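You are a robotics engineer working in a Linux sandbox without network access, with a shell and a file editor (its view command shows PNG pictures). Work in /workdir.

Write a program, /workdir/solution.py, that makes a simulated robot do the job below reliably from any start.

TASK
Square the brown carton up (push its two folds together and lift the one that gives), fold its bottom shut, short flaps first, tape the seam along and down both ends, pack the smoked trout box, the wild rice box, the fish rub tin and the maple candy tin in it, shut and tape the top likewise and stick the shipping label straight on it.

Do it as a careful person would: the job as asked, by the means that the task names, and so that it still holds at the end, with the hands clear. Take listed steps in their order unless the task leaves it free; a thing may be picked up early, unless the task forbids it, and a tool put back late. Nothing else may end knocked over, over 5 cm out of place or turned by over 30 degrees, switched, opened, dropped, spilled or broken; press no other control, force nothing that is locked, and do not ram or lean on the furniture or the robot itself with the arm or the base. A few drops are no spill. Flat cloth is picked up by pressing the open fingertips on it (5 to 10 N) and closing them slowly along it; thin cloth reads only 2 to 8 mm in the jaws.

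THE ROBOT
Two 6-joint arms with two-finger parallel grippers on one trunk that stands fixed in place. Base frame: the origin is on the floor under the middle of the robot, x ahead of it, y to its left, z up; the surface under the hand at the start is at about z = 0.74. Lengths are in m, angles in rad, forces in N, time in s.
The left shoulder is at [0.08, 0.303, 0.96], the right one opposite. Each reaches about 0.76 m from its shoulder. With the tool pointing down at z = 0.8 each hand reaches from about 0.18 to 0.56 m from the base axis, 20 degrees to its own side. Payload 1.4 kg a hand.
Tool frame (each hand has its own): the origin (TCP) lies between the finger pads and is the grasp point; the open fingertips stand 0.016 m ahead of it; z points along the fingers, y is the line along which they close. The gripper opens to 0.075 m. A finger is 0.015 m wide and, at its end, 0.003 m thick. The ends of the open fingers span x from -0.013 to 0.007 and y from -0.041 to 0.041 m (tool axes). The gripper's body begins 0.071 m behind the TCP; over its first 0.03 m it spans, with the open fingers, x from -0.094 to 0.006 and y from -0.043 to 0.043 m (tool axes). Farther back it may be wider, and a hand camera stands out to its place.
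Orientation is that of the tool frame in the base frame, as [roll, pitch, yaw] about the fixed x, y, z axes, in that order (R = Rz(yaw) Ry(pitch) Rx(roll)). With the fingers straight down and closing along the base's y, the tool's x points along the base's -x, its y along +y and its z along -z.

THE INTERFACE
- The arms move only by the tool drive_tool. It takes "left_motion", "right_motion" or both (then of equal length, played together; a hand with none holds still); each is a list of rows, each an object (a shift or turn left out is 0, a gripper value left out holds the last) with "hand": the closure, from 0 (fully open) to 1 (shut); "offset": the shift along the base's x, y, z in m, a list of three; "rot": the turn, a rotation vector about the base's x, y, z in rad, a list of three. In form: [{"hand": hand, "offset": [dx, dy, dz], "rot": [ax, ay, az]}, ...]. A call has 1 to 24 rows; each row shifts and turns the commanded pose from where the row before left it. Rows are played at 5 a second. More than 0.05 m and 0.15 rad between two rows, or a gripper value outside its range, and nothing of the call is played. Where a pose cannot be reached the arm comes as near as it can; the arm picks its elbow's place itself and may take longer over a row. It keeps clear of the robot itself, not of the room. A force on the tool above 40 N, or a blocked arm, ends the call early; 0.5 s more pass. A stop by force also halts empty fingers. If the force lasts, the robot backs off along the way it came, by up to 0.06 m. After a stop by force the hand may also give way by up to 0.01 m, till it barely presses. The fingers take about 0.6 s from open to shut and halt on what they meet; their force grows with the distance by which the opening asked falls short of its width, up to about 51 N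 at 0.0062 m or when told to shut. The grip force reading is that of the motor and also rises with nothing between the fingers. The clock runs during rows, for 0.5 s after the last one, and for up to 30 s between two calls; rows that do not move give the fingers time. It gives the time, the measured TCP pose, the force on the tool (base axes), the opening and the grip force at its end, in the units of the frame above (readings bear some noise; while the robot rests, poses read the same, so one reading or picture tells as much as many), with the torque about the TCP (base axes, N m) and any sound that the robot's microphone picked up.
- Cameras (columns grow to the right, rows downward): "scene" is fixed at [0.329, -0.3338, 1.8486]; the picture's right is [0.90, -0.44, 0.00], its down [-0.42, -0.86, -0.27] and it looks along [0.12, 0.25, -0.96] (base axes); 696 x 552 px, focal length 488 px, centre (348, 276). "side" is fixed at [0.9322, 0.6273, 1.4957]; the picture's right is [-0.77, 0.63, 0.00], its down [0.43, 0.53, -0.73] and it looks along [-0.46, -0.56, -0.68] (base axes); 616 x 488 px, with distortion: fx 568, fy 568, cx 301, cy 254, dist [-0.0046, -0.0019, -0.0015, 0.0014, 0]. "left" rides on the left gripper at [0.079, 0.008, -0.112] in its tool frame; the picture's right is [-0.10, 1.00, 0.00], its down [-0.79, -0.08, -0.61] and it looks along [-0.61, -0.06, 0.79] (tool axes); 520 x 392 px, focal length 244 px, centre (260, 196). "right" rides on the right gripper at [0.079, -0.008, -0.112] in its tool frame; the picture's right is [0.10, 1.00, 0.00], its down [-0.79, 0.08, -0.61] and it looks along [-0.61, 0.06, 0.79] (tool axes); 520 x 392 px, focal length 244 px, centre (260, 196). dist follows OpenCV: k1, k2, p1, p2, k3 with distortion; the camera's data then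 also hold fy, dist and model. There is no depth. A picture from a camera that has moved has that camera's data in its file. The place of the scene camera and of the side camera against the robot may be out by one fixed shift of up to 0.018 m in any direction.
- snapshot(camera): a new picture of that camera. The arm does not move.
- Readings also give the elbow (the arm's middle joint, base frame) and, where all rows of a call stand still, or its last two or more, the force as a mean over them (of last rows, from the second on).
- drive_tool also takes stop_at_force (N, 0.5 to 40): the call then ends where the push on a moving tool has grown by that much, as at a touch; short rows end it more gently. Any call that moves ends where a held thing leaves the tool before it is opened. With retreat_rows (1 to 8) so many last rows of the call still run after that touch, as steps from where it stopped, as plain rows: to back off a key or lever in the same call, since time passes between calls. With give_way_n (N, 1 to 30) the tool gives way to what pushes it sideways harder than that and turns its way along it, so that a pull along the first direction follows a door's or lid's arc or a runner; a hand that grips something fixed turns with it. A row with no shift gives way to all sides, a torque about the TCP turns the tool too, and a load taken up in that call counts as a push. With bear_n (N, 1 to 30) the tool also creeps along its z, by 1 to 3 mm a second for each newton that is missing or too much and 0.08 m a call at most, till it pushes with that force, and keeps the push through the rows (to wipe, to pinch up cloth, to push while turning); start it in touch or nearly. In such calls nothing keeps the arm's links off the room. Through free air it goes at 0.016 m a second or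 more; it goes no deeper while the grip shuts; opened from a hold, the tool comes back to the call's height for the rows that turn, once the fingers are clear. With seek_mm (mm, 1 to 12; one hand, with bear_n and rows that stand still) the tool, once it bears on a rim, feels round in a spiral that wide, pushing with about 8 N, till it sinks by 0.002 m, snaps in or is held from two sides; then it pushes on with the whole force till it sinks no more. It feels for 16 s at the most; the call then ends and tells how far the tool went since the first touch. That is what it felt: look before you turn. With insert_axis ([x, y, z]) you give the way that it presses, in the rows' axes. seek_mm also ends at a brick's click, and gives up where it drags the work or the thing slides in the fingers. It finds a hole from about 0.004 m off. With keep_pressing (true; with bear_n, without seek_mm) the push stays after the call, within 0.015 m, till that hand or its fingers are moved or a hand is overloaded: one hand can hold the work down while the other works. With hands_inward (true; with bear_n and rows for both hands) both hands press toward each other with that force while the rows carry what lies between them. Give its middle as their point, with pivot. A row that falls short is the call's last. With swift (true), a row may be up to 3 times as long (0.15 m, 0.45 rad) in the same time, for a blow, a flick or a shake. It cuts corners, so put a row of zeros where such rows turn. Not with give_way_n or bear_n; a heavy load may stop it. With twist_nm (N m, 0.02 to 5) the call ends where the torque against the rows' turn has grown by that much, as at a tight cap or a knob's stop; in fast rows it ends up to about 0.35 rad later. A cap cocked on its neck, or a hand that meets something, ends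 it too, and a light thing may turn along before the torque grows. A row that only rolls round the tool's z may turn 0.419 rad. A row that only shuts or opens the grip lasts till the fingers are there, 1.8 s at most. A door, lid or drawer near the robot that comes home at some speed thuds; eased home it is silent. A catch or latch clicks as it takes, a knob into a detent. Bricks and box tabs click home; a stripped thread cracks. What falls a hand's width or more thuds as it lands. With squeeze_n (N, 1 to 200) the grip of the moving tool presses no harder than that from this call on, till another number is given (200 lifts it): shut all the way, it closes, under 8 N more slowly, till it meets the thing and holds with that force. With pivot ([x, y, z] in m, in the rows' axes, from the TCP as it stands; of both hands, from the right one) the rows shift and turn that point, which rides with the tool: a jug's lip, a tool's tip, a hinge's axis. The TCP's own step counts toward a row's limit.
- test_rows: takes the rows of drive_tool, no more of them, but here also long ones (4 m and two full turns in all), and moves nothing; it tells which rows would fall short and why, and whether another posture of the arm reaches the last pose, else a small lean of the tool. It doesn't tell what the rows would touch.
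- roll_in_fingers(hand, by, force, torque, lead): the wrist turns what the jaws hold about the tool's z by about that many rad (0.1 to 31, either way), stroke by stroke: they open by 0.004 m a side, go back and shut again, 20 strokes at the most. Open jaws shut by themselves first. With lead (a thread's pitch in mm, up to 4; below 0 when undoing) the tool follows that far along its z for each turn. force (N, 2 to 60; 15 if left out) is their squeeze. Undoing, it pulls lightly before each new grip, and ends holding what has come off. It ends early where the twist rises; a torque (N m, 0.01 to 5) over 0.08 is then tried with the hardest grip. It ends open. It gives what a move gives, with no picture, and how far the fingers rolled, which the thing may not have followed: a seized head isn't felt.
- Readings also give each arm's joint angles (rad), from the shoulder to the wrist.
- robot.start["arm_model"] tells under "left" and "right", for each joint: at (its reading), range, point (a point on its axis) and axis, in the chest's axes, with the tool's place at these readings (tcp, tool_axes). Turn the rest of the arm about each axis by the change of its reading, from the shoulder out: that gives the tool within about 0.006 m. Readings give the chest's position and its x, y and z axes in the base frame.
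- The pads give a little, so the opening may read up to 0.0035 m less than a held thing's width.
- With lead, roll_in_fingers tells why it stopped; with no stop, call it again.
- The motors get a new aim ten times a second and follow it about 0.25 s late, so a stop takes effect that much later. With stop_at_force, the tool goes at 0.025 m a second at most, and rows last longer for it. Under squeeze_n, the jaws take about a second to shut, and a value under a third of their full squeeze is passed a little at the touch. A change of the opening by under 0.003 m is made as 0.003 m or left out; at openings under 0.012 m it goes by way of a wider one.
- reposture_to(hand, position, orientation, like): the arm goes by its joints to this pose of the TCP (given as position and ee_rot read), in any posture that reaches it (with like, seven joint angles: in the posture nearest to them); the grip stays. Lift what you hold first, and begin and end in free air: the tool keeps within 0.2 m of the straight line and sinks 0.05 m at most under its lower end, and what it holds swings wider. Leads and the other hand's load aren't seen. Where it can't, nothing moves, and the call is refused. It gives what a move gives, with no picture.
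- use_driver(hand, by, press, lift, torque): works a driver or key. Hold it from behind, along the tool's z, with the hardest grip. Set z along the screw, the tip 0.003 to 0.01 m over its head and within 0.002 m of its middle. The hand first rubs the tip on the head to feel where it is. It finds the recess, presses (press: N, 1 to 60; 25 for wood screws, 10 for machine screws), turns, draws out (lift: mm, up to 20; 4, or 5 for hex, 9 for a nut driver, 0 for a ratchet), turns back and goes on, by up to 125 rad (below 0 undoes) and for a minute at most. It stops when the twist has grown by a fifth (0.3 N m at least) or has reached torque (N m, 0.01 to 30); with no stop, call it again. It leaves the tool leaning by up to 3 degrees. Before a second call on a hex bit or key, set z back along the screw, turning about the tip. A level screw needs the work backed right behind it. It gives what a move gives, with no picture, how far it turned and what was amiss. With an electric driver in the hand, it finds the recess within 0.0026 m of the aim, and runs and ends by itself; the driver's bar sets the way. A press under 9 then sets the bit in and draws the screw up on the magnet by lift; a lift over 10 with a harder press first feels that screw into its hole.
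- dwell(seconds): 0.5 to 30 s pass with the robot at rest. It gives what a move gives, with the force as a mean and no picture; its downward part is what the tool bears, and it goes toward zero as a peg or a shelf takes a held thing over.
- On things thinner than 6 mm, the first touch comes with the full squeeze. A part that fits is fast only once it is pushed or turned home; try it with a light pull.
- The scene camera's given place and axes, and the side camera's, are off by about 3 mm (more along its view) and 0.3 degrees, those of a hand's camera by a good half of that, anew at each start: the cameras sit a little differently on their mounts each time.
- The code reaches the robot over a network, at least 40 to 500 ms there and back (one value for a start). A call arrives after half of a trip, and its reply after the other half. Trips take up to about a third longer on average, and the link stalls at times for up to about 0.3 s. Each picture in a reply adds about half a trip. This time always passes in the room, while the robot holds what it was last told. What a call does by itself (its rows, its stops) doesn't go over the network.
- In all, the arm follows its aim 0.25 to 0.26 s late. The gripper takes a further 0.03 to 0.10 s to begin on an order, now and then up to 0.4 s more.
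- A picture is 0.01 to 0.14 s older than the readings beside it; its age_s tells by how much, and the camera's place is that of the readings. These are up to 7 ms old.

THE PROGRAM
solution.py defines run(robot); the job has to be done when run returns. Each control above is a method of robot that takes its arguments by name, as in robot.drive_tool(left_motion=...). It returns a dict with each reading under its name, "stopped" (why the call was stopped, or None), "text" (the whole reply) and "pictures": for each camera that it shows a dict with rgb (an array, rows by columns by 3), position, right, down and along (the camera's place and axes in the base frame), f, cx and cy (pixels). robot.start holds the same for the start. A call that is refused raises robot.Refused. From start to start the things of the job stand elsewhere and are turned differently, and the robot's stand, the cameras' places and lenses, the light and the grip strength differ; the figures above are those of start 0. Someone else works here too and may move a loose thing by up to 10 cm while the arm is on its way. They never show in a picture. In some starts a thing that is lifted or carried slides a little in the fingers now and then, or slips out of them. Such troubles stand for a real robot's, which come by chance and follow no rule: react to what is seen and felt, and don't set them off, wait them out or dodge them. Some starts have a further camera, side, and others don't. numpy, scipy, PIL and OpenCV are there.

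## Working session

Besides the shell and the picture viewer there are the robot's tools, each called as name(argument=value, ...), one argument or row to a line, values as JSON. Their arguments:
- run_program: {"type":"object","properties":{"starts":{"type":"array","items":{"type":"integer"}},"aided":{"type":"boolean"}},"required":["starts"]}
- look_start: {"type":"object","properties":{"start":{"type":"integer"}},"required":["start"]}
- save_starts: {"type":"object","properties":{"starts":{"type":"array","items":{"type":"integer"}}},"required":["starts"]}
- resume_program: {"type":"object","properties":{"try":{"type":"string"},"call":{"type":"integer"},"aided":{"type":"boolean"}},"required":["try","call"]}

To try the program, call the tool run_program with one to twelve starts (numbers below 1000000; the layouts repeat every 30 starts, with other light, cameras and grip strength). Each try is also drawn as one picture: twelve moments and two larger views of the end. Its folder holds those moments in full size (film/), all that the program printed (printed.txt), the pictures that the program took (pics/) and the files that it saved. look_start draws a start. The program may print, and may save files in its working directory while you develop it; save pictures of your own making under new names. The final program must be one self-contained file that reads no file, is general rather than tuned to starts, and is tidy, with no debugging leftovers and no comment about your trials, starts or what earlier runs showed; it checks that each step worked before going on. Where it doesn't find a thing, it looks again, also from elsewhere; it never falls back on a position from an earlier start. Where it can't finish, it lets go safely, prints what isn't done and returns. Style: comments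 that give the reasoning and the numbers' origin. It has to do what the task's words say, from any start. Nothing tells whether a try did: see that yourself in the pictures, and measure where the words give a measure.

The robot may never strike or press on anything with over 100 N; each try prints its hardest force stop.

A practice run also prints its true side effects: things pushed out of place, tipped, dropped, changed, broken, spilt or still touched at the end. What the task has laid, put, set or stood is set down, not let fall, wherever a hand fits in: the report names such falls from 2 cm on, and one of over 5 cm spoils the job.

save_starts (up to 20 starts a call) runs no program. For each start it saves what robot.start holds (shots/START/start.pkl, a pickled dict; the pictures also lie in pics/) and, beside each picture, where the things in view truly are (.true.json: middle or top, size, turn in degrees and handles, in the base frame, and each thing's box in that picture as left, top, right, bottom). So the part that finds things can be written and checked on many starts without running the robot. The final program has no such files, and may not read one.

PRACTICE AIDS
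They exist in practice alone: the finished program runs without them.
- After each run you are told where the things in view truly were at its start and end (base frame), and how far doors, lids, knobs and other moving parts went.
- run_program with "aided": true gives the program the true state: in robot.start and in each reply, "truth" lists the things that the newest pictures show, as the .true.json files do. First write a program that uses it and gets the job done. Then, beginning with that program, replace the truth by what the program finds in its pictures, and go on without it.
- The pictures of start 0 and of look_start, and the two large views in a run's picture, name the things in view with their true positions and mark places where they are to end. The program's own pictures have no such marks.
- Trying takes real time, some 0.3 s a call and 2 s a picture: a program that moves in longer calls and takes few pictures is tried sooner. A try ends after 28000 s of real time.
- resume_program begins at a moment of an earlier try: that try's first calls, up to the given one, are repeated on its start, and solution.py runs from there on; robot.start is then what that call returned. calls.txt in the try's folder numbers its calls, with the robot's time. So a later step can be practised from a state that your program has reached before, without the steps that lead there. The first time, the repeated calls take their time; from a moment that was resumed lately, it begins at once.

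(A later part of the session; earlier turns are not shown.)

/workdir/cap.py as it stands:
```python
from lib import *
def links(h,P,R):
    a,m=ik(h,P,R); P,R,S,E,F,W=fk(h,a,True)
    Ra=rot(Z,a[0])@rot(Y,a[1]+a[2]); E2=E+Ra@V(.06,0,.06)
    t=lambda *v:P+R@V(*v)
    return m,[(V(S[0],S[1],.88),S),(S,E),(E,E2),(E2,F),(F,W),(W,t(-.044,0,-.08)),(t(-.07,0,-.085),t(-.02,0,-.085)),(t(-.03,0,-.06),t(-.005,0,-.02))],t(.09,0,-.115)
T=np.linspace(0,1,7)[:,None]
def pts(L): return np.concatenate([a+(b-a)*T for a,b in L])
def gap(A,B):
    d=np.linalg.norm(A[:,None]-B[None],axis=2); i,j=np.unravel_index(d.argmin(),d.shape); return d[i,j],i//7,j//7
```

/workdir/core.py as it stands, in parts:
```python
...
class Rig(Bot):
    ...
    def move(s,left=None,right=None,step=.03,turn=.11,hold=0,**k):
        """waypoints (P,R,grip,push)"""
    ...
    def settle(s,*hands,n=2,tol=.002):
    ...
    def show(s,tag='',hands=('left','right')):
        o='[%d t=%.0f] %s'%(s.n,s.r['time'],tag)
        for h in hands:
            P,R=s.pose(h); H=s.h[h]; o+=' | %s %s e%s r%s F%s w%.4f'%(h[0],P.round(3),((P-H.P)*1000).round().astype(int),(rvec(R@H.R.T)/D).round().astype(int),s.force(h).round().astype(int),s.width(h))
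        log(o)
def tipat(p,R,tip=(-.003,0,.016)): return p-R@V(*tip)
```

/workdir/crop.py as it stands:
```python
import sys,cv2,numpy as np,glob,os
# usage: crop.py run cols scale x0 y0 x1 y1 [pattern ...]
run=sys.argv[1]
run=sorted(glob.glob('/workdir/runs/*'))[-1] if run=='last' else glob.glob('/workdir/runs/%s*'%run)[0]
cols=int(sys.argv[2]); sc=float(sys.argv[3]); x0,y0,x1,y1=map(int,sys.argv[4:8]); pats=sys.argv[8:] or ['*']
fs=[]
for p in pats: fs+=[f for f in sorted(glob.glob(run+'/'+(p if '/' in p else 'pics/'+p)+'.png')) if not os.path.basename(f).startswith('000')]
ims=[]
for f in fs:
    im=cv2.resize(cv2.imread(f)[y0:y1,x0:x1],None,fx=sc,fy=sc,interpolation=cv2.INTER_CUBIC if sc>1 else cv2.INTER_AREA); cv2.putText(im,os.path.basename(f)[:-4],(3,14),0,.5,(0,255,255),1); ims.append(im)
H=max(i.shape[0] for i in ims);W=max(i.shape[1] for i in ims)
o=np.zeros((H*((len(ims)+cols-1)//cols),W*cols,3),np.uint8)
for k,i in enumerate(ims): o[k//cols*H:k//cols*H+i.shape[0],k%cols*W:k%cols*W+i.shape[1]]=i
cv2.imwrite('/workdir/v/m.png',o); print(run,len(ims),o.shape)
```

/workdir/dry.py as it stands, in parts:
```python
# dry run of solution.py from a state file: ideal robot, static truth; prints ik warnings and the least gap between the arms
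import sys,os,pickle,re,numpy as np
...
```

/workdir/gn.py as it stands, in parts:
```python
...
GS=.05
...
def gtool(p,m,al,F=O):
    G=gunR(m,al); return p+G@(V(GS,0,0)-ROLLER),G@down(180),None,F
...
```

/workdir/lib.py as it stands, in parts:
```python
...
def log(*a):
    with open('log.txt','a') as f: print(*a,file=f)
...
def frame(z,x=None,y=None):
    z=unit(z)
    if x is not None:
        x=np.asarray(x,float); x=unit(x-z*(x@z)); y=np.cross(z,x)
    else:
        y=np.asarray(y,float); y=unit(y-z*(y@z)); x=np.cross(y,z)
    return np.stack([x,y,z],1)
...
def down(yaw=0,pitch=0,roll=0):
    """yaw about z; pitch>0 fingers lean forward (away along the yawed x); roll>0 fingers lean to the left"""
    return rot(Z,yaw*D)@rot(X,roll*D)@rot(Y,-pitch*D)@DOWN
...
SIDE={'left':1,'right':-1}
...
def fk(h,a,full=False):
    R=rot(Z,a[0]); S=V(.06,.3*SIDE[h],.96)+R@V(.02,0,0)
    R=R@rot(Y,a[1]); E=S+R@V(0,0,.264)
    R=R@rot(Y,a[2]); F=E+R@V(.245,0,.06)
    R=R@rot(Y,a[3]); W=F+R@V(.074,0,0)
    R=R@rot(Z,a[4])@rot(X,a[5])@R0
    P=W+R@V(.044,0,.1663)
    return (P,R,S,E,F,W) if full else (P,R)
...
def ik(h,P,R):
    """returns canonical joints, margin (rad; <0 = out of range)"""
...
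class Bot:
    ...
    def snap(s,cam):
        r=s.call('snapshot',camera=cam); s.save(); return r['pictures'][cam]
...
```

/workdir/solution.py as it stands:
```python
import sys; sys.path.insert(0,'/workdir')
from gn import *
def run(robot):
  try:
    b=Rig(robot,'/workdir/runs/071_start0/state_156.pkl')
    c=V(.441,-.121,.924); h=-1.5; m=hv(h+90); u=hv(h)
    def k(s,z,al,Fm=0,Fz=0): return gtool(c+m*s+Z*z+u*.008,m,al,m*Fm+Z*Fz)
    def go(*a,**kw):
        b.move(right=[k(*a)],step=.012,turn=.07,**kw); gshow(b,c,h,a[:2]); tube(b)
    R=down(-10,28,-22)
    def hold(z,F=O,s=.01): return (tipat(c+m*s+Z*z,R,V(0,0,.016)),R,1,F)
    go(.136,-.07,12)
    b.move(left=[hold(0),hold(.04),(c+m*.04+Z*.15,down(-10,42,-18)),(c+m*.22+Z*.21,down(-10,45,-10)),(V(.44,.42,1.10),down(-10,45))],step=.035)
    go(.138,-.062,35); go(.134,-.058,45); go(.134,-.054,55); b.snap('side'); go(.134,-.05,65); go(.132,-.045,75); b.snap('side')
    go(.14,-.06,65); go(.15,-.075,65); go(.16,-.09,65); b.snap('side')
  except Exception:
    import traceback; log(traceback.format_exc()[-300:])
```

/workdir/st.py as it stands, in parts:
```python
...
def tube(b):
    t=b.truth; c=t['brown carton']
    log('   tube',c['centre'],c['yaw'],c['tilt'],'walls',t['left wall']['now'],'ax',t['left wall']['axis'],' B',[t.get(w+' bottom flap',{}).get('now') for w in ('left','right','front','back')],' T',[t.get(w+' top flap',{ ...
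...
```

resume_program(
  try="071_start0",
  call=156,
  aided=true,
)

```text
start 0: the program ran to its end; ended at 313 s after 14 calls; force stops 0; side effects: post gun is still touched; picture: runs/072_start0/film.png
truly, at the start (base frame, m): brown carton middle [0.484, 0.089, 0.742], turned -100.0 degrees; smoked trout box middle [0.32, 0.256, 0.754], turned 103.0 degrees; brown carton inside top [0.441, 0.097, 0.823], turned -100.0 degrees; wild rice box middle [0.38, 0.427, 0.758], turned 137.0 degrees; fish rub tin middle [0.491, 0.428, 0.759], turned 173.0 degrees; maple candy tin middle [0.535, 0.306, 0.759], turned -6.0 degrees; shipping label middle [0.385, -0.496, 0.815], turned -65.0 degrees; brown carton back bottom flap middle [0.366, -0.052, 0.751], turned to 0.0 degrees (shut 90.0, open 0.0); brown carton back wall middle [0.456, -0.068, 0.751], turned to 178.0 degrees (shut 90.0, open 0.0); brown carton front bottom flap middle [0.395, 0.105, 0.742], turned to 0.0 degrees (shut 90.0, open 0.0); brown carton left bottom flap middle [0.404, 0.134, 0.748], turned to 0.0 degrees (shut 90.0, open 0.0); brown carton left wall middle [0.49, 0.119, 0.748], turned to 2.0 degrees (shut 90.0, open 0.0); brown carton back top flap middle [0.546, -0.084, 0.751], turned to 0.0 degrees (shut 90.0, open 0.0); brown carton front top flap middle [0.574, 0.073, 0.742], turned to 0.0 degrees (shut 90.0, open 0.0); brown carton left top flap middle [0.576, 0.104, 0.748], turned to 0.0 degrees (shut 90.0, open 0.0); blue tape gun middle [0.51, -0.295, 0.769], turned -8.0 degrees
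truly, at the end (base frame, m): brown carton middle [0.36, -0.134, 0.871], turned -91.0 degrees; smoked trout box middle [0.32, 0.256, 0.754], turned 103.0 degrees; brown carton inside top [0.442, -0.136, 0.916], turned -91.0 degrees; wild rice box middle [0.38, 0.427, 0.758], turned 137.0 degrees; fish rub tin middle [0.491, 0.428, 0.759], turned 173.0 degrees; maple candy tin middle [0.535, 0.306, 0.759], turned -6.0 degrees; shipping label middle [0.385, -0.496, 0.815], turned -65.0 degrees; blue tape gun middle [0.449, 0.041, 0.987], turned -88.0 degrees; brown carton left bottom flap middle [0.443, -0.065, 0.918], turned to 90.0 degrees (shut 90.0, open 0.0); brown carton left wall middle [0.444, -0.024, 0.871], turned to 89.9 degrees (shut 90.0, open 0.0); brown carton back bottom flap middle [0.483, -0.137, 0.922], turned to 90.1 degrees (shut 90.0, open 0.0); brown carton front bottom flap middle [0.4, -0.135, 0.922], turned to 90.3 degrees (shut 90.0, open 0.0); brown carton left top flap middle [0.444, -0.024, 0.784], turned to 0.0 degrees (shut 90.0, open 0.0); brown carton back wall middle [0.523, -0.138, 0.871], turned to 90.1 degrees (shut 90.0, open 0.0); brown carton right bottom flap middle [0.44, -0.207, 0.918], turned to 90.6 degrees (shut 90.0, open 0.0); brown carton back top flap middle [0.523, -0.138, 0.78], turned to 1.1 degrees (shut 90.0, open 0.0)
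truly, parts that move: brown carton back bottom flap turns from 90 (shut) to 0 (open) degrees: 0 at the start, 0 to 90.2 on the way, 90.1 at the end; brown carton back wall turns from 90 (shut) to 0 (open) degrees: 178 at the start, 90.1 to 178 on the way, 90.1 at the end; brown carton front bottom flap turns from 90 (shut) to 0 (open) degrees: 0 at the start, 0 to 90.3 on the way, 90.3 at the end; brown carton left bottom flap turns from 90 (shut) to 0 (open) degrees: 0 at the start, 0 to 90 on the way, 90 at the end; brown carton left wall turns from 90 (shut) to 0 (open) degrees: 2 at the start, 2 to 89.9 on the way, 89.9 at the end; brown carton back top flap turns from 90 (shut) to 0 (open) degrees: 0 at the start, 0 to 1.1 on the way, 1.1 at the end; brown carton front top flap turns from 90 (shut) to 0 (open) degrees: 0 at the start, 0 to 0 on the way, 0 at the end; brown carton left top flap turns from 90 (shut) to 0 (open) degrees: 0 at the start, 0 to 0 on the way, 0 at the end
```

```bash
cd /workdir; ./ll | sed 's/roller(mm, across.along.up)//; s/ B \[.*//; s/ w  L \[[^]]*\]//'; python3 crop.py last 3 2 170 70 400 300 '*side'
```

```text
/workdir/runs/072_start0
[157 t=291] (0.136, -0.07)  [ 10 140 -63] al 14 F [ 1  4 -5] w 0.0217 L [ 0.433 -0.106  0.932] ## [0.359, -0.123, 0.871] -92.0 89.9  
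[160 t=301] (0.138, -0.062)  [ 10 141 -64] al 36 F [ 3  8 -6] w 0.0217 L [0.441 0.422 1.099] ## [0.359, -0.126, 0.871] -92.0 89.9  
[161 t=302] (0.134, -0.058)  [ 10 135 -59] al 45 F [ 3  6 -6] w 0.0217 L [0.441 0.422 1.099] ## [0.359, -0.126, 0.871] -92.0 89.9  
[162 t=304] (0.134, -0.054)  [ 11 138 -53] al 56 F [ 4  8 -5] w 0.0217 L [0.441 0.422 1.099] ## [0.359, -0.126, 0.871] -92.0 89.9  
[164 t=306] (0.134, -0.05)  [ 13 142 -46] al 67 F [ 3  5 -5] w 0.0217 L [0.441 0.423 1.099] ## [0.359, -0.127, 0.871] -92.0 89.9  
[165 t=307] (0.132, -0.045)  [ 14 142 -37] al 77 F [ 2  4 -3] w 0.0217 L [0.441 0.423 1.099] ## [0.36, -0.131, 0.871] -92.0 89.9  
[167 t=309] (0.14, -0.06)  [ 11 143 -55] al 67 F [-2 -4 -4] w 0.0217 L [0.441 0.423 1.099] ## [0.36, -0.133, 0.871] -91.0 89.9  
[168 t=311] (0.15, -0.075)  [ 11 153 -67] al 66 F [-2 -3 -4] w 0.0217 L [0.441 0.423 1.099] ## [0.36, -0.133, 0.871] -91.0 89.9  
[169 t=312] (0.16, -0.09)  [ 11 165 -82] al 67 F [-4 -5 -4] w 0.0217 L [0.441 0.423 1.099] ## [0.36, -0.134, 0.871] -91.0 89.9  
/workdir/runs/072_start0 3 (460, 1380, 3)
```

View /workdir/v/m.png

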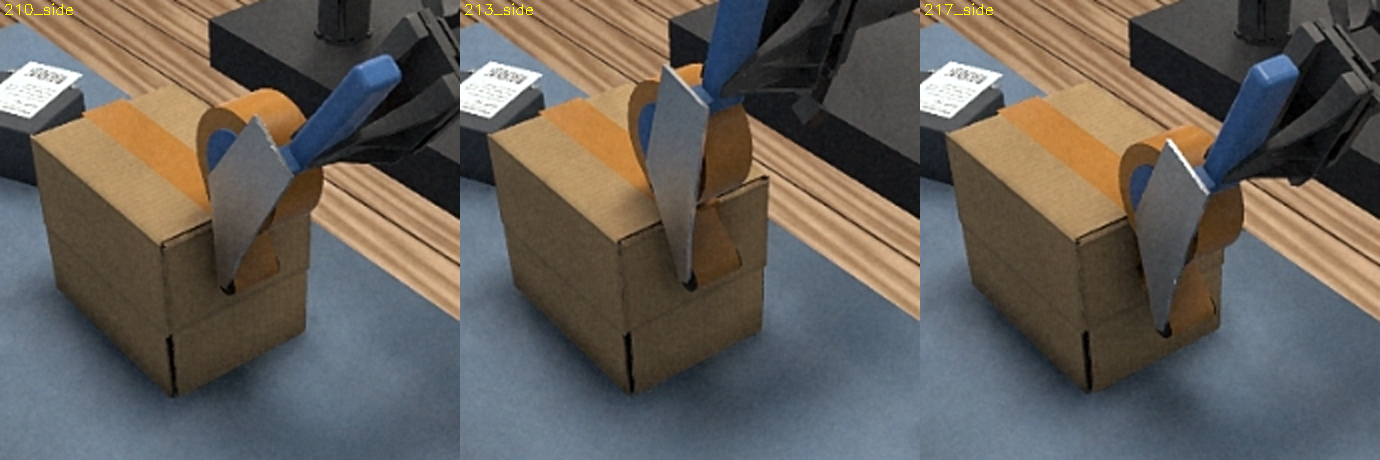

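```bash
cd /workdir; python3 - <<'E'
s=open('solution.py').read()
s=s.replace("071_start0/state_156","072_start0/state_160")
a=s.index("    go(.136,-.07,12)"); e=s.index("  except")
s=s[:a]+"""    for i,sa in enumerate((.16,.18,.195,.21,.225,.24,.26,.28)):
        go(sa,-.06,55)
        if i in (2,7): b.snap('side')
"""+s[e:]
open('solution.py','w').write(s)
E
./py dry.py
```

```text
  !! ik right -0.2810061234510284 <- [169 t=310] (0.28, -0.06) roll
dry done
```

resume_program(
  try="072_start0",
  call=160,
  aided=true,
)

```text
start 0: the program ran to its end; ended at 313 s after 10 calls; force stops 0; side effects: post gun is still touched; picture: runs/073_start0/film.png
truly, at the start (base frame, m): brown carton middle [0.484, 0.089, 0.742], turned -100.0 degrees; smoked trout box middle [0.32, 0.256, 0.754], turned 103.0 degrees; brown carton inside top [0.441, 0.097, 0.823], turned -100.0 degrees; wild rice box middle [0.38, 0.427, 0.758], turned 137.0 degrees; fish rub tin middle [0.491, 0.428, 0.759], turned 173.0 degrees; maple candy tin middle [0.535, 0.306, 0.759], turned -6.0 degrees; shipping label middle [0.385, -0.496, 0.815], turned -65.0 degrees; brown carton back bottom flap middle [0.366, -0.052, 0.751], turned to 0.0 degrees (shut 90.0, open 0.0); brown carton back wall middle [0.456, -0.068, 0.751], turned to 178.0 degrees (shut 90.0, open 0.0); brown carton front bottom flap middle [0.395, 0.105, 0.742], turned to 0.0 degrees (shut 90.0, open 0.0); brown carton left bottom flap middle [0.404, 0.134, 0.748], turned to 0.0 degrees (shut 90.0, open 0.0); brown carton left wall middle [0.49, 0.119, 0.748], turned to 2.0 degrees (shut 90.0, open 0.0); brown carton back top flap middle [0.546, -0.084, 0.751], turned to 0.0 degrees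 (shut 90.0, open 0.0); brown carton front top flap middle [0.574, 0.073, 0.742], turned to 0.0 degrees (shut 90.0, open 0.0); brown carton left top flap middle [0.576, 0.104, 0.748], turned to 0.0 degrees (shut 90.0, open 0.0); blue tape gun middle [0.51, -0.295, 0.769], turned -8.0 degrees
truly, at the end (base frame, m): brown carton middle [0.359, -0.126, 0.871], turned -92.0 degrees; smoked trout box middle [0.32, 0.256, 0.754], turned 103.0 degrees; brown carton inside top [0.441, -0.128, 0.916], turned -92.0 degrees; wild rice box middle [0.38, 0.427, 0.758], turned 137.0 degrees; fish rub tin middle [0.491, 0.428, 0.759], turned 173.0 degrees; maple candy tin middle [0.535, 0.306, 0.759], turned -6.0 degrees; shipping label middle [0.385, -0.496, 0.815], turned -65.0 degrees; blue tape gun middle [0.453, 0.18, 1.013], turned -90.0 degrees; brown carton left wall middle [0.444, -0.017, 0.871], turned to 89.9 degrees (shut 90.0, open 0.0); brown carton left bottom flap middle [0.443, -0.057, 0.918], turned to 90.0 degrees (shut 90.0, open 0.0); brown carton left top flap middle [0.444, -0.017, 0.784], turned to 0.0 degrees (shut 90.0, open 0.0); brown carton back bottom flap middle [0.482, -0.13, 0.922], turned to 90.1 degrees (shut 90.0, open 0.0); brown carton front bottom flap middle [0.4, -0.127, 0.922], turned to 90.3 degrees (shut 90.0, open 0.0); brown carton back wall middle [0.523, -0.131, 0.871], turned to 90.1 degrees (shut 90.0, open 0.0); brown carton right bottom flap middle [0.439, -0.2, 0.918], turned to 90.7 degrees (shut 90.0, open 0.0); brown carton back top flap middle [0.522, -0.131, 0.78], turned to 1.1 degrees (shut 90.0, open 0.0)
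truly, parts that move: brown carton back bottom flap turns from 90 (shut) to 0 (open) degrees: 0 at the start, 0 to 90.2 on the way, 90.1 at the end; brown carton back wall turns from 90 (shut) to 0 (open) degrees: 178 at the start, 90.1 to 178 on the way, 90.1 at the end; brown carton front bottom flap turns from 90 (shut) to 0 (open) degrees: 0 at the start, 0 to 90.3 on the way, 90.3 at the end; brown carton left bottom flap turns from 90 (shut) to 0 (open) degrees: 0 at the start, 0 to 90 on the way, 90 at the end; brown carton left wall turns from 90 (shut) to 0 (open) degrees: 2 at the start, 2 to 89.9 on the way, 89.9 at the end; brown carton back top flap turns from 90 (shut) to 0 (open) degrees: 0 at the start, 0 to 1.1 on the way, 1.1 at the end; brown carton front top flap turns from 90 (shut) to 0 (open) degrees: 0 at the start, 0 to 0 on the way, 0 at the end; brown carton left top flap turns from 90 (shut) to 0 (open) degrees: 0 at the start, 0 to 0 on the way, 0 at the end
```

```bash
cd /workdir; ./ll | sed 's/roller(mm, across.along.up)//; s/ B \[.*//; s/w0* 0.0217 L \[[^]]*\]//'; python3 crop.py last 3 2 170 70 450 320 '*side'
```

```text
/workdir/runs/073_start0
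[161 t=303] (0.16, -0.06)  [ 11 163 -60] al 56 F [ 2  6 -5]  ## [0.359, -0.126, 0.871] -92.0 89.9  
[162 t=304] (0.18, -0.06)  [ 11 181 -52] al 57 F [-2 -8 -5]  ## [0.359, -0.126, 0.871] -92.0 89.9  
[163 t=305] (0.195, -0.06)  [ 10 196 -54] al 56 F [-3 -5 -4]  ## [0.359, -0.126, 0.871] -92.0 89.9  
[165 t=307] (0.21, -0.06)  [ 10 213 -54] al 57 F [-2 -6 -4]  ## [0.359, -0.126, 0.871] -92.0 89.9  
  >> ['heard: snap']
[166 t=308] (0.225, -0.06)  [ 10 228 -55] al 57 F [-3 -8 -5]  ## [0.359, -0.126, 0.871] -92.0 89.9  
[167 t=309] (0.24, -0.06)  [ 10 243 -55] al 57 F [-3 -8 -4]  ## [0.359, -0.126, 0.871] -92.0 89.9  
[168 t=311] (0.26, -0.06)  [ 10 263 -54] al 57 F [-3 -8 -5]  ## [0.359, -0.126, 0.871] -92.0 89.9  
  !! ik right -0.2810061234510284
[169 t=312] (0.28, -0.06)  [  9 280 -50] al 58 F [ 0 -5 -4]  ## [0.359, -0.126, 0.871] -92.0 89.9  
/workdir/runs/073_start0 2 (500, 1680, 3)
```

View /workdir/v/m.png

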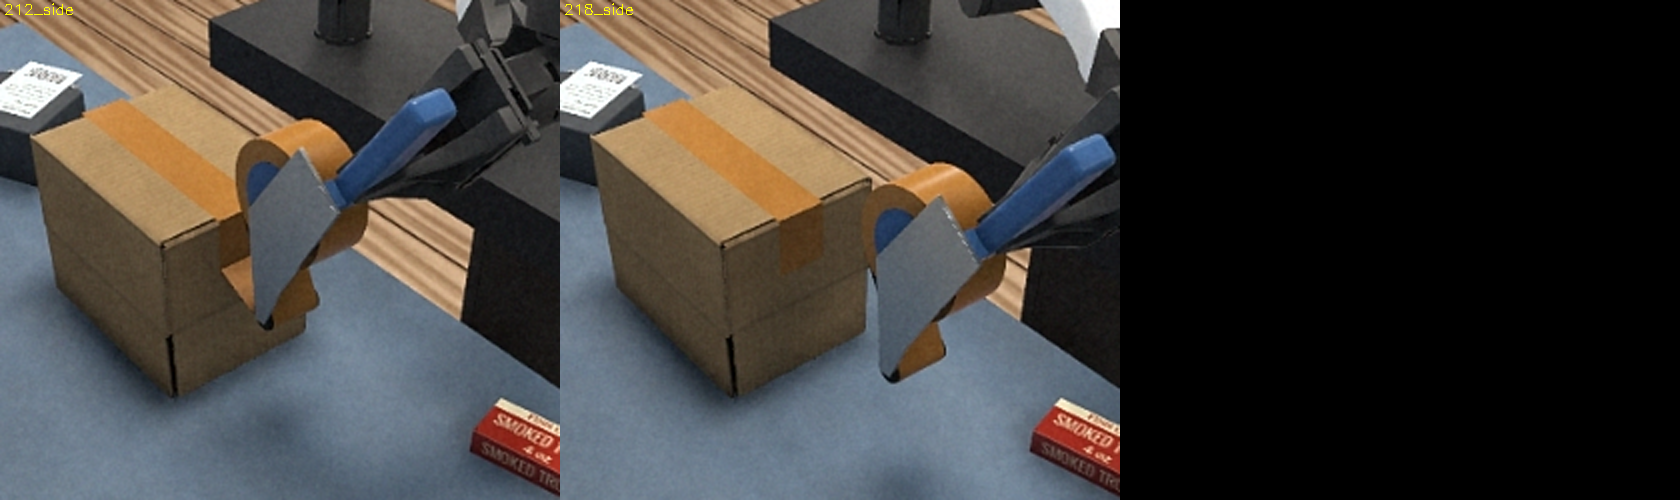

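```bash
cd /workdir
cat > /tmp/a.py <<'E'
from gn import *
def LR(m,ph): return rot(m,ph*D)@frame(-m,x=-Z)
for c,h in ((V(.44,-.125,.865),-2),(V(.42,-.07,.90),0),(V(.40,-.03,.90),3),(V(.40,-.03,.80),3),(V(.39,0,.80),8),(V(.39,-.02,.80),5)):
    m=hv(h+90); o=[]
    for ph in (-90,0,90):
        R=LR(m,ph); a,mg=ik('left',tipat(c+m*.1135,R),R); o.append((round(mg,2),round(a[4]/D),round(a[3]/D)))
    best=[]
    for dn in (15,20,25,30,35):
      for az in range(40,95,5):
        z=hv(az+h)*np.cos(dn*D)-Z*np.sin(dn*D)
        for ro in (-90,-60,60,90):
            R=rot(z,ro*D)@frame(z,x=-Z); a,mg=ik('right',tipat(c-m*.1135,R),R)
            if mg>.12: best.append((round(np.arccos(z@m)/D),dn,az,ro,round(mg,2),R[:,0].round(1)))
    print(c,h,o); print('   ',*sorted(best,key=lambda b:b[:4])[:4])
E
./py /tmp/a.py
```

```text
[ 0.44  -0.125  0.865] -2 [(np.float64(-0.03), -72, -90), (np.float64(0.2), -74, -77), (np.float64(0.22), -75, -74)]
    (16, 15, 85, 60, np.float64(0.21), array([-0.9, -0. , -0.5])) (16, 15, 85, 90, np.float64(0.21), array([-1. ,  0.1, -0. ])) (18, 15, 80, 60, np.float64(0.24), array([-0.9,  0.1, -0.5])) (18, 15, 80, 90, np.float64(0.24), array([-1. ,  0.2, -0. ]))
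[ 0.42 -0.07  0.9 ] 0 [(np.float64(-0.08), -77, -93), (np.float64(0.17), -78, -78), (np.float64(0.15), -80, -78)]
    (15, 15, 90, 60, np.float64(0.2), array([-0.9, -0.1, -0.5])) (15, 15, 90, 90, np.float64(0.2), array([-1., -0., -0.])) (16, 15, 85, 60, np.float64(0.23), array([-0.9, -0.1, -0.5])) (16, 15, 85, 90, np.float64(0.24), array([-1. ,  0.1, -0. ]))
[ 0.4  -0.03  0.9 ] 3 [(np.float64(-0.23), -80, -101), (np.float64(0.07), -81, -84), (np.float64(0.04), -82, -85)]
    (15, 15, 90, 60, np.float64(0.24), array([-0.9, -0.2, -0.5])) (15, 15, 90, 90, np.float64(0.24), array([-1. , -0.1,  0. ])) (16, 15, 85, 60, np.float64(0.23), array([-0.9, -0.1, -0.5])) (16, 15, 85, 90, np.float64(0.23), array([-1.,  0.,  0.]))
[ 0.4  -0.03  0.8 ] 3 [(np.float64(-0.51), -80, -117), (np.float64(-0.26), -81, -103), (np.float64(-0.18), -82, -98)]
    (15, 15, 90, 60, np.float64(0.24), array([-0.9, -0.2, -0.5])) (15, 15, 90, 90, np.float64(0.24), array([-1. , -0.1,  0. ])) (16, 15, 85, 60, np.float64(0.23), array([-0.9, -0.1, -0.5])) (16, 15, 85, 90, np.float64(0.23), array([-1.,  0.,  0.]))
[0.39 0.   0.8 ] 8 [(np.float64(-0.68), -79, -127), (np.float64(-0.41), -81, -112), (np.float64(-0.32), -82, -106)]
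    (15, 15, 90, 60, np.float64(0.24), array([-0.8, -0.2, -0.5])) (15, 15, 90, 90, np.float64(0.24), array([-1. , -0.1,  0. ])) (16, 15, 85, 60, np.float64(0.23), array([-0.9, -0.2, -0.5])) (16, 15, 85, 90, np.float64(0.23), array([-1. , -0.1,  0. ]))
[ 0.39 -0.02  0.8 ] 5 [(np.float64(-0.6), -79, -122), (np.float64(-0.34), -80, -108), (np.float64(-0.26), -81, -103)]
    (15, 15, 90, 60, np.float64(0.24), array([-0.9, -0.2, -0.5])) (15, 15, 90, 90, np.float64(0.24), array([-1. , -0.1,  0. ])) (16, 15, 85, 60, np.float64(0.23), array([-0.9, -0.1, -0.5])) (16, 15, 85, 90, np.float64(0.23), array([-1., -0., -0.]))
```

```bash
cd /workdir; cat > /tmp/a.py <<'E'
from gn import *
def LR(n,ph): return rot(n,ph*D)@frame(-n,x=-Z)
for c,h in ((V(.44,-.125,.865),-2),(V(.42,-.10,.905),0),(V(.42,-.05,.905),0),(V(.42,-.05,.80),0),(V(.42,-.05,.80),-5),(V(.40,-.03,.80),3),(V(.39,0,.80),8),(V(.39,.04,.80),0)):
  print(c,h)
  for t in (0,3,6,10):
    n=hv(h+90)*np.cos(t*D)+Z*np.sin(t*D); o=''
    for ph in (-90,-45,0,45,90):
        R=LR(n,ph); a,mg=ik('left',tipat(c+n*.1135,R),R); o+=' | %5.2f j4 %4d j5 %3d j6 %4d'%(mg,*(a[3:]/D))
    print('  ',t,o)
E
./py /tmp/a.py
```

```text
[ 0.44  -0.125  0.865] -2
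   0  | -0.03 j4  -89 j5 -71 j6   90 |  0.08 j4  -83 j5 -72 j6   44 |  0.20 j4  -76 j5 -73 j6    0 |  0.23 j4  -73 j5 -74 j6  -45 |  0.22 j4  -74 j5 -75 j6  -90
   3  |  0.21 j4  -75 j5 -71 j6   99 |  0.28 j4  -68 j5 -71 j6   54 |  0.26 j4  -61 j5 -73 j6    9 |  0.24 j4  -57 j5 -74 j6  -34 |  0.23 j4  -58 j5 -74 j6  -78
   6  |  0.18 j4  -61 j5 -70 j6  107 |  0.30 j4  -54 j5 -70 j6   62 |  0.28 j4  -46 j5 -71 j6   18 |  0.26 j4  -42 j5 -73 j6  -24 |  0.25 j4  -43 j5 -73 j6  -68
   10  |  0.02 j4  -44 j5 -68 j6  117 |  0.34 j4  -37 j5 -68 j6   71 |  0.32 j4  -29 j5 -69 j6   28 |  0.30 j4  -25 j5 -70 j6  -14 |  0.28 j4  -26 j5 -71 j6  -57
[ 0.42  -0.1    0.905] 0
   0  | -0.04 j4  -90 j5 -71 j6   89 |  0.10 j4  -82 j5 -72 j6   45 |  0.22 j4  -75 j5 -73 j6    0 |  0.23 j4  -73 j5 -75 j6  -45 |  0.21 j4  -76 j5 -75 j6  -89
   3  |  0.23 j4  -74 j5 -71 j6   99 |  0.28 j4  -66 j5 -71 j6   54 |  0.26 j4  -59 j5 -73 j6   10 |  0.24 j4  -56 j5 -74 j6  -34 |  0.23 j4  -59 j5 -75 j6  -78
   6  |  0.18 j4  -59 j5 -70 j6  107 |  0.30 j4  -50 j5 -70 j6   62 |  0.28 j4  -43 j5 -71 j6   18 |  0.26 j4  -40 j5 -73 j6  -24 |  0.24 j4  -43 j5 -74 j6  -68
   10  |  0.02 j4  -40 j5 -68 j6  117 |  0.34 j4  -32 j5 -68 j6   71 |  0.32 j4  -25 j5 -69 j6   28 |  0.30 j4  -22 j5 -70 j6  -14 |  0.28 j4  -24 j5 -71 j6  -57
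[ 0.42  -0.05   0.905] 0
   0  | -0.08 j4  -92 j5 -80 j6   89 |  0.06 j4  -84 j5 -80 j6   45 |  0.11 j4  -77 j5 -81 j6    0 |  0.10 j4  -75 j5 -82 j6  -45 |  0.10 j4  -77 j5 -82 j6  -89
   3  |  0.14 j4  -66 j5 -79 j6  107 |  0.14 j4  -57 j5 -79 j6   62 |  0.13 j4  -49 j5 -80 j6   18 |  0.12 j4  -46 j5 -81 j6  -25 |  0.11 j4  -48 j5 -81 j6  -68
   6  | -0.05 j4  -43 j5 -78 j6  120 |  0.17 j4  -35 j5 -78 j6   75 |  0.16 j4  -27 j5 -78 j6   32 |  0.15 j4  -23 j5 -79 j6  -10 |  0.14 j4  -25 j5 -80 j6  -53
   10  | -0.27 j4  -21 j5 -75 j6  133 |  0.22 j4  -14 j5 -75 j6   87 |  0.22 j4   -7 j5 -75 j6   43 |  0.20 j4   -3 j5 -76 j6    1 |  0.19 j4   -4 j5 -77 j6  -40
[ 0.42 -0.05  0.8 ] 0
   0  | -0.35 j4 -107 j5 -80 j6   89 | -0.25 j4 -102 j5 -80 j6   45 | -0.11 j4  -94 j5 -81 j6    0 | -0.03 j4  -89 j5 -82 j6  -45 | -0.03 j4  -89 j5 -82 j6  -89
   3  |  0.04 j4  -85 j5 -79 j6  107 |  0.14 j4  -78 j5 -79 j6   62 |  0.13 j4  -69 j5 -80 j6   18 |  0.12 j4  -64 j5 -81 j6  -25 |  0.11 j4  -63 j5 -81 j6  -68
   6  | -0.05 j4  -65 j5 -78 j6  120 |  0.17 j4  -58 j5 -78 j6   75 |  0.16 j4  -49 j5 -78 j6   32 |  0.15 j4  -42 j5 -79 j6  -10 |  0.14 j4  -41 j5 -80 j6  -53
   10  | -0.27 j4  -44 j5 -75 j6  133 |  0.22 j4  -38 j5 -75 j6   87 |  0.22 j4  -29 j5 -75 j6   43 |  0.20 j4  -23 j5 -76 j6    1 |  0.19 j4  -21 j5 -77 j6  -40
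[ 0.42 -0.05  0.8 ] -5
   0  | -0.25 j4 -102 j5 -86 j6   90 | -0.15 j4  -96 j5 -86 j6   45 | -0.02 j4  -89 j5 -86 j6    0 |  0.02 j4  -84 j5 -87 j6  -45 |  0.02 j4  -84 j5 -87 j6  -90
   3  | -0.21 j4  -51 j5 -85 j6  129 |  0.05 j4  -46 j5 -85 j6   83 |  0.05 j4  -37 j5 -85 j6   40 |  0.04 j4  -29 j5 -85 j6   -1 |  0.04 j4  -27 j5 -85 j6  -44
   6  | -0.52 j4  -25 j5 -82 j6  147 |  0.09 j4  -21 j5 -82 j6  100 |  0.09 j4  -14 j5 -82 j6   56 |  0.09 j4   -6 j5 -83 j6   14 |  0.08 j4   -3 j5 -83 j6  -27
   10  | -0.68 j4  -10 j5 -79 j6  156 |  0.16 j4   -7 j5 -78 j6  108 |  0.16 j4    0 j5 -78 j6   63 |  0.15 j4    6 j5 -79 j6   21 |  0.15 j4    9 j5 -79 j6  -19
[ 0.4  -0.03  0.8 ] 3
   0  | -0.51 j4 -117 j5 -79 j6   90 | -0.40 j4 -110 j5 -80 j6   45 | -0.26 j4 -102 j5 -80 j6    0 | -0.17 j4  -97 j5 -81 j6  -44 | -0.18 j4  -98 j5 -81 j6  -90
   3  | -0.14 j4  -96 j5 -79 j6  105 | -0.01 j4  -88 j5 -79 j6   61 |  0.14 j4  -78 j5 -80 j6   17 |  0.13 j4  -72 j5 -80 j6  -26 |  0.12 j4  -72 j5 -81 j6  -69
   6  | -0.02 j4  -76 j5 -77 j6  118 |  0.18 j4  -68 j5 -77 j6   73 |  0.17 j4  -58 j5 -78 j6   30 |  0.16 j4  -51 j5 -79 j6  -11 |  0.14 j4  -50 j5 -79 j6  -54
   10  | -0.23 j4  -54 j5 -74 j6  131 |  0.23 j4  -47 j5 -74 j6   84 |  0.23 j4  -38 j5 -75 j6   41 |  0.21 j4  -31 j5 -75 j6    0 |  0.20 j4  -30 j5 -76 j6  -41
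[0.39 0.   0.8 ] 8
   0  | -0.68 j4 -126 j5 -79 j6   90 | -0.57 j4 -120 j5 -79 j6   45 | -0.41 j4 -111 j5 -80 j6    0 | -0.32 j4 -106 j5 -81 j6  -45 | -0.32 j4 -106 j5 -81 j6  -90
   3  | -0.33 j4 -107 j5 -78 j6  105 | -0.19 j4  -98 j5 -78 j6   60 |  0.01 j4  -87 j5 -79 j6   16 |  0.12 j4  -81 j5 -80 j6  -26 |  0.12 j4  -81 j5 -81 j6  -70
   6  |  0.01 j4  -87 j5 -77 j6  117 |  0.17 j4  -78 j5 -77 j6   72 |  0.18 j4  -66 j5 -77 j6   29 |  0.16 j4  -59 j5 -78 j6  -12 |  0.15 j4  -58 j5 -79 j6  -55
   10  | -0.20 j4  -65 j5 -74 j6  129 |  0.24 j4  -56 j5 -74 j6   83 |  0.23 j4  -45 j5 -74 j6   40 |  0.21 j4  -39 j5 -75 j6   -1 |  0.20 j4  -38 j5 -76 j6  -42
[0.39 0.04 0.8 ] 0
   0  | -0.17 j4   97 j5 -82 j6  -90 | -0.30 j4  102 j5 -83 j6 -135 | -1.08 j4  109 j5 -83 j6 -180 | -0.48 j4  115 j5 -84 j6  135 | -0.51 j4  116 j5 -84 j6   90
   3  |  0.08 j4   76 j5 -82 j6 -113 | -0.73 j4   80 j5 -82 j6 -159 | -0.60 j4   85 j5 -83 j6  152 | -0.00 j4   88 j5 -83 j6  105 | -0.01 j4   88 j5 -83 j6   61
   6  | -0.24 j4   59 j5 -80 j6 -131 | -1.08 j4   61 j5 -81 j6  179 | -0.23 j4   64 j5 -82 j6  130 |  0.10 j4   67 j5 -82 j6   84 |  0.10 j4   68 j5 -82 j6   41
   10  | -0.52 j4   44 j5 -78 j6 -148 | -0.76 j4   45 j5 -78 j6  161 |  0.09 j4   48 j5 -79 j6  112 |  0.15 j4   51 j5 -79 j6   67 |  0.16 j4   52 j5 -78 j6   25
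```

```bash
cd /workdir; cat >> gn.py <<'E'
def putgun(b,c,h):
    H,yaw=V(.24,-.23,.769),-72; P=H+hv(yaw)*GS; R=down(yaw+180); m=hv(h+90)
    b.move(right=[gtool(c+m*.17+Z*.06,m,65),gtool(c+Z*.05,m,75),gtool(c-m*.22+Z*.04,m,75),gtool(c-m*.32-Z*.02-X*.04,m,60),(P+Z*.16,R),(P+Z*.03,R)],step=.035,turn=.1)
    b.settle('right'); b.move(right=[(P,R)],step=.012)
    b.h['right'].carry=(0,O); b.h['right'].at=V(0,0,.012); b.move(right=[(P,R)]); b.move(right=[(None,None,.3)]); b.move(right=[(P+Z*.17,R),(P+Z*.17-Y*.05,down(60,10))],turn=.14)
def flip(b,c,h,goal,hg):
    def both(c,h,ph,t,F,gap=0,w=.05):
        n=hv(h+90)*np.cos(t*D)+Z*np.sin(t*D); L=rot(n,ph*D)@frame(-n,x=-Z)
        z=hv(h+82)*np.cos(20*D)-Z*np.sin(20*D); R=rot(z,80*D)@frame(z,x=-Z)
        return {'left':(tipat(c+n*(.1135+gap),L),L,1-w/.075,-n*F),'right':(tipat(c-n*(.1135+gap),R,V(.002,0,.016)),R,1,n*F)}
    def go(*ks,**k):
        ws=[both(*a) for a in ks]; b.move(**{hd:[w[hd] for w in ws] for hd in SIDE},**k); b.show(); tube(b)
    p=V(c[0],c[1],.865); top=V(.42,c[1]+.02,.905)
    go((p+Z*.09,h,-90,3,0,.05),(p,h,-90,3,0,.025),step=.035,turn=.13); b.settle('left','right'); b.snap('side')
    go((p,h,-90,3,0),(p,h,-90,3,8),step=.01)
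    go((top,h,-90,3,8),step=.015); b.snap('side')
    g=V(goal[0],goal[1],.905)
    for f in (.25,.5,.75,1):
        go((top+(g-top)*f,h+(hg-h)*f,-90+180*f,3,8),turn=.1)
        if f in(.5,1): b.snap('side')
    go((g-Z*.09,hg,90,3,8),step=.015); go((g-Z*.108,hg,90,3,8),step=.008)
    go((g-Z*.108,hg,90,3,0),(g-Z*.1,hg,90,3,0,.03),step=.012); b.snap('side')
E
cat > solution.py <<'E'
import sys; sys.path.insert(0,'/workdir')
from gn import *
def run(robot):
  try:
    b=Rig(robot,'/workdir/runs/073_start0/state_167.pkl')
    c=V(.441,-.128,.924); h=-2
    putgun(b,c,h); flip(b,c,h,V(.41,-.04),2)
  except Exception:
    import traceback; log(traceback.format_exc()[-300:])
E
./py dry.py
```

```text
  !! ik right -0.1193221306279777 <- [174 t=331]  | l [0.451 0.025 
dry done
```

```bash
cd /workdir; cat >> core.py <<'E'
def jpath(b,h,*goals):
    """joint-space waypoints"""
    q=b.h[h].q; out=[]
    for g in goals:
        q1=ik(h,g[0],g[1])[0]; n=max(2,int(abs(q1-q).max()/.1))
        out+=[fk(h,q+(q1-q)*i/n)+tuple(g[2:]) for i in range(1,n+1)]; q=q1
    log('   jpath zmin %.3f'%min(p[0][2] for p in out))
    return out
E
python3 - <<'E'
s=open('/workdir/gn.py').read()
s=s.replace("    go((p+Z*.09,h,-90,3,0,.05),(p,h,-90,3,0,.025),step=.035,turn=.13);","    w=both(p+Z*.09,h,-90,3,0,.05); b.move(**{hd:jpath(b,hd,w[hd]) for hd in SIDE},step=.045,turn=.14)\n    go((p,h,-90,3,0,.025),step=.035,turn=.13);")
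open('/workdir/gn.py','w').write(s)
E
./py dry.py; grep jpath /tmp/dry/log.txt
```

```text
  !! ik right -0.1193221306279777 <- [176 t=336]  | l [0.451 0.025 
dry done
   jpath zmin 0.964
   jpath zmin 0.943
```

resume_program(
  try="073_start0",
  call=167,
  aided=true,
)

```text
start 0: the program ran to its end; ended at 363 s after 26 calls; force stops 0; side effects: none; picture: runs/074_start0/film.png
truly, at the start (base frame, m): brown carton middle [0.484, 0.089, 0.742], turned -100.0 degrees; smoked trout box middle [0.32, 0.256, 0.754], turned 103.0 degrees; brown carton inside top [0.441, 0.097, 0.823], turned -100.0 degrees; wild rice box middle [0.38, 0.427, 0.758], turned 137.0 degrees; fish rub tin middle [0.491, 0.428, 0.759], turned 173.0 degrees; maple candy tin middle [0.535, 0.306, 0.759], turned -6.0 degrees; shipping label middle [0.385, -0.496, 0.815], turned -65.0 degrees; brown carton back bottom flap middle [0.366, -0.052, 0.751], turned to 0.0 degrees (shut 90.0, open 0.0); brown carton back wall middle [0.456, -0.068, 0.751], turned to 178.0 degrees (shut 90.0, open 0.0); brown carton front bottom flap middle [0.395, 0.105, 0.742], turned to 0.0 degrees (shut 90.0, open 0.0); brown carton left bottom flap middle [0.404, 0.134, 0.748], turned to 0.0 degrees (shut 90.0, open 0.0); brown carton left wall middle [0.49, 0.119, 0.748], turned to 2.0 degrees (shut 90.0, open 0.0); brown carton back top flap middle [0.546, -0.084, 0.751], turned to 0.0 degrees (shut 90.0, open 0.0); brown carton front top flap middle [0.574, 0.073, 0.742], turned to 0.0 degrees (shut 90.0, open 0.0); brown carton left top flap middle [0.576, 0.104, 0.748], turned to 0.0 degrees (shut 90.0, open 0.0); blue tape gun middle [0.51, -0.295, 0.769], turned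 -8.0 degrees
truly, at the end (base frame, m): brown carton middle [0.476, -0.035, 0.792], turned -86.0 degrees; smoked trout box middle [0.32, 0.256, 0.754], turned 103.0 degrees; brown carton inside top [0.394, -0.04, 0.748], turned -86.0 degrees; wild rice box middle [0.38, 0.427, 0.758], turned 137.0 degrees; fish rub tin middle [0.491, 0.428, 0.759], turned 173.0 degrees; maple candy tin middle [0.535, 0.306, 0.759], turned -6.0 degrees; shipping label middle [0.385, -0.496, 0.815], turned -65.0 degrees; brown carton right wall middle [0.401, -0.152, 0.792], turned to 89.9 degrees (shut 90.0, open 0.0); brown carton left wall middle [0.387, 0.071, 0.792], turned to 89.9 degrees (shut 90.0, open 0.0); brown carton left top flap middle [0.387, 0.071, 0.88], turned to -0.0 degrees (shut 90.0, open 0.0); brown carton right top flap middle [0.402, -0.152, 0.88], turned to 0.0 degrees (shut 90.0, open 0.0); brown carton right bottom flap middle [0.399, -0.111, 0.746], turned to 90.0 degrees (shut 90.0, open 0.0); brown carton left bottom flap middle [0.39, 0.031, 0.746], turned to 89.9 degrees (shut 90.0, open 0.0); brown carton front bottom flap middle [0.435, -0.038, 0.742], turned to 90.2 degrees (shut 90.0, open 0.0); brown carton back bottom flap middle [0.353, -0.043, 0.742], turned to 90.0 degrees (shut 90.0, open 0.0); blue tape gun middle [0.289, -0.313, 0.769], turned -70.0 degrees
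truly, parts that move: brown carton back bottom flap turns from 90 (shut) to 0 (open) degrees: 0 at the start, 0 to 90.2 on the way, 90 at the end; brown carton back wall turns from 90 (shut) to 0 (open) degrees: 178 at the start, 90.1 to 178 on the way, 90.1 at the end; brown carton front bottom flap turns from 90 (shut) to 0 (open) degrees: 0 at the start, 0 to 90.3 on the way, 90.2 at the end; brown carton left bottom flap turns from 90 (shut) to 0 (open) degrees: 0 at the start, 0 to 90 on the way, 89.9 at the end; brown carton left wall turns from 90 (shut) to 0 (open) degrees: 2 at the start, 2 to 89.9 on the way, 89.9 at the end; brown carton back top flap turns from 90 (shut) to 0 (open) degrees: 0 at the start, 0 to 1.1 on the way, 1.1 at the end; brown carton front top flap turns from 90 (shut) to 0 (open) degrees: 0 at the start, 0 to 0.1 on the way, 0.1 at the end; brown carton left top flap turns from 90 (shut) to 0 (open) degrees: 0 at the start, 0 to 0 on the way, -0 at the end
```

```bash
cd /workdir; cut -c1-200 $(ls -d runs/* | tail -1)/log.txt | sed 's/ B \[.*//'; python3 crop.py last 3 1.3 120 40 500 340 '*side'
```

```text
   jpath zmin 0.964
   jpath zmin 0.943
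  !! ik right -0.1193221306279777
[177 t=339]  | l [0.45  0.029 0.874] e[0 3 1] r[0 0 0] F[-2  1  2] w0.0496 | r [ 0.438 -0.286  0.859] e[ 2 -5 -5] r[-1 -1  0] F[ 0 -2  1] w0.0000
   tube [0.359, -0.126, 0.871] -92.0 90 walls 89.9 ax [0.0, 0.0, 1.0] 
[181 t=344]  | l [ 0.447 -0.002  0.873] e[-2 -3  1] r[ 0 -1  0] F[2 8 0] w0.0499 | r [ 0.437 -0.254  0.864] e[ 1  2 -1] r[1 0 0] F[ 2 -9 -2] w0.0000
   tube [0.36, -0.126, 0.872] -92.0 90 walls 89.9 ax [0.0, 0.0, 1.0] 
[182 t=345]  | l [0.422 0.018 0.902] e[ -5  -4 -10] r[ 1  2 -1] F[ 2  4 -3] w0.0496 | r [ 0.418 -0.235  0.902] e[ 2  2 -3] r[0 0 0] F[-1 -5 -2] w0.0000
   tube [0.335, -0.107, 0.896] -92.0 92 walls 89.9 ax [0.04, -0.06, 1.0] 
[184 t=348]  | l [0.42  0.035 0.909] e[-1 -3 -1] r[0 0 0] F[ 1  5 -1] w0.0496 | r [ 0.416 -0.217  0.902] e[ 1  2 -3] r[0 0 0] F[ 2 -8 -2] w0.0000
   tube [0.353, -0.094, 0.952] -90.0 131 walls 89.9 ax [0.66, -0.04, 0.75] 
[185 t=351]  | l [0.411 0.053 0.905] e[-4 -3 -3] r[0 1 0] F[-3  7  2] w0.0496 | r [ 0.417 -0.201  0.903] e[ 2  2 -1] r[0 0 0] F[ 3 -8 -2] w0.0000
   tube [0.394, -0.083, 0.97] -90.0 173 walls 89.9 ax [1.0, 0.0, 0.05] 
[187 t=354]  | l [0.409 0.069 0.905] e[ 0 -3 -4] r[0 1 0] F[ 0  7 -2] w0.0496 | r [ 0.416 -0.183  0.903] e[ 1  2 -2] r[0 0 0] F[-1 -6 -1] w0.0000
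   tube [0.447, -0.062, 0.96] -90.0 138 walls 89.9 ax [0.74, 0.06, -0.67] 
[188 t=356]  | l [0.402 0.085 0.909] e[ 0 -4 -3] r[0 0 0] F[0 6 1] w0.0496 | r [ 0.416 -0.167  0.904] e[2 2 0] r[0 0 0] F[ 4 -8 -2] w0.0000
   tube [0.474, -0.038, 0.917] -87.0 94 walls 89.9 ax [0.06, 0.06, -1.0] 
[190 t=359]  | l [0.402 0.086 0.82 ] e[ 0 -3 -2] r[0 1 0] F[-3  7  3] w0.0496 | r [ 0.416 -0.165  0.817] e[2 3 2] r[ 1 -1  0] F[ 1 -7  1] w0.0000
   tube [0.474, -0.037, 0.828] -87.0 93 walls 89.9 ax [0.05, 0.06, -1.0] 
[191 t=360]  | l [0.402 0.086 0.802] e[-1 -3 -2] r[0 1 0] F[-2  7  2] w0.0496 | r [ 0.418 -0.165  0.8  ] e[4 3 3] r[ 1 -1  0] F[-3 -4  1] w0.0000
   tube [0.474, -0.036, 0.81] -87.0 93 walls 89.9 ax [0.05, 0.06, -1.0] 
[192 t=363]  | l [0.399 0.119 0.81 ] e[-3  0 -3] r[0 0 0] F[ 2 -1 -3] w0.0496 | r [ 0.418 -0.198  0.803] e[ 2  1 -1] r[ 0 -1  0] F[-3  2 -1] w0.0000
   tube [0.476, -0.035, 0.792] -86.0 90 walls 89.9 ax [0.0, 0.0, -1.0] 
/workdir/runs/074_start0 5 (780, 1482, 3)
```

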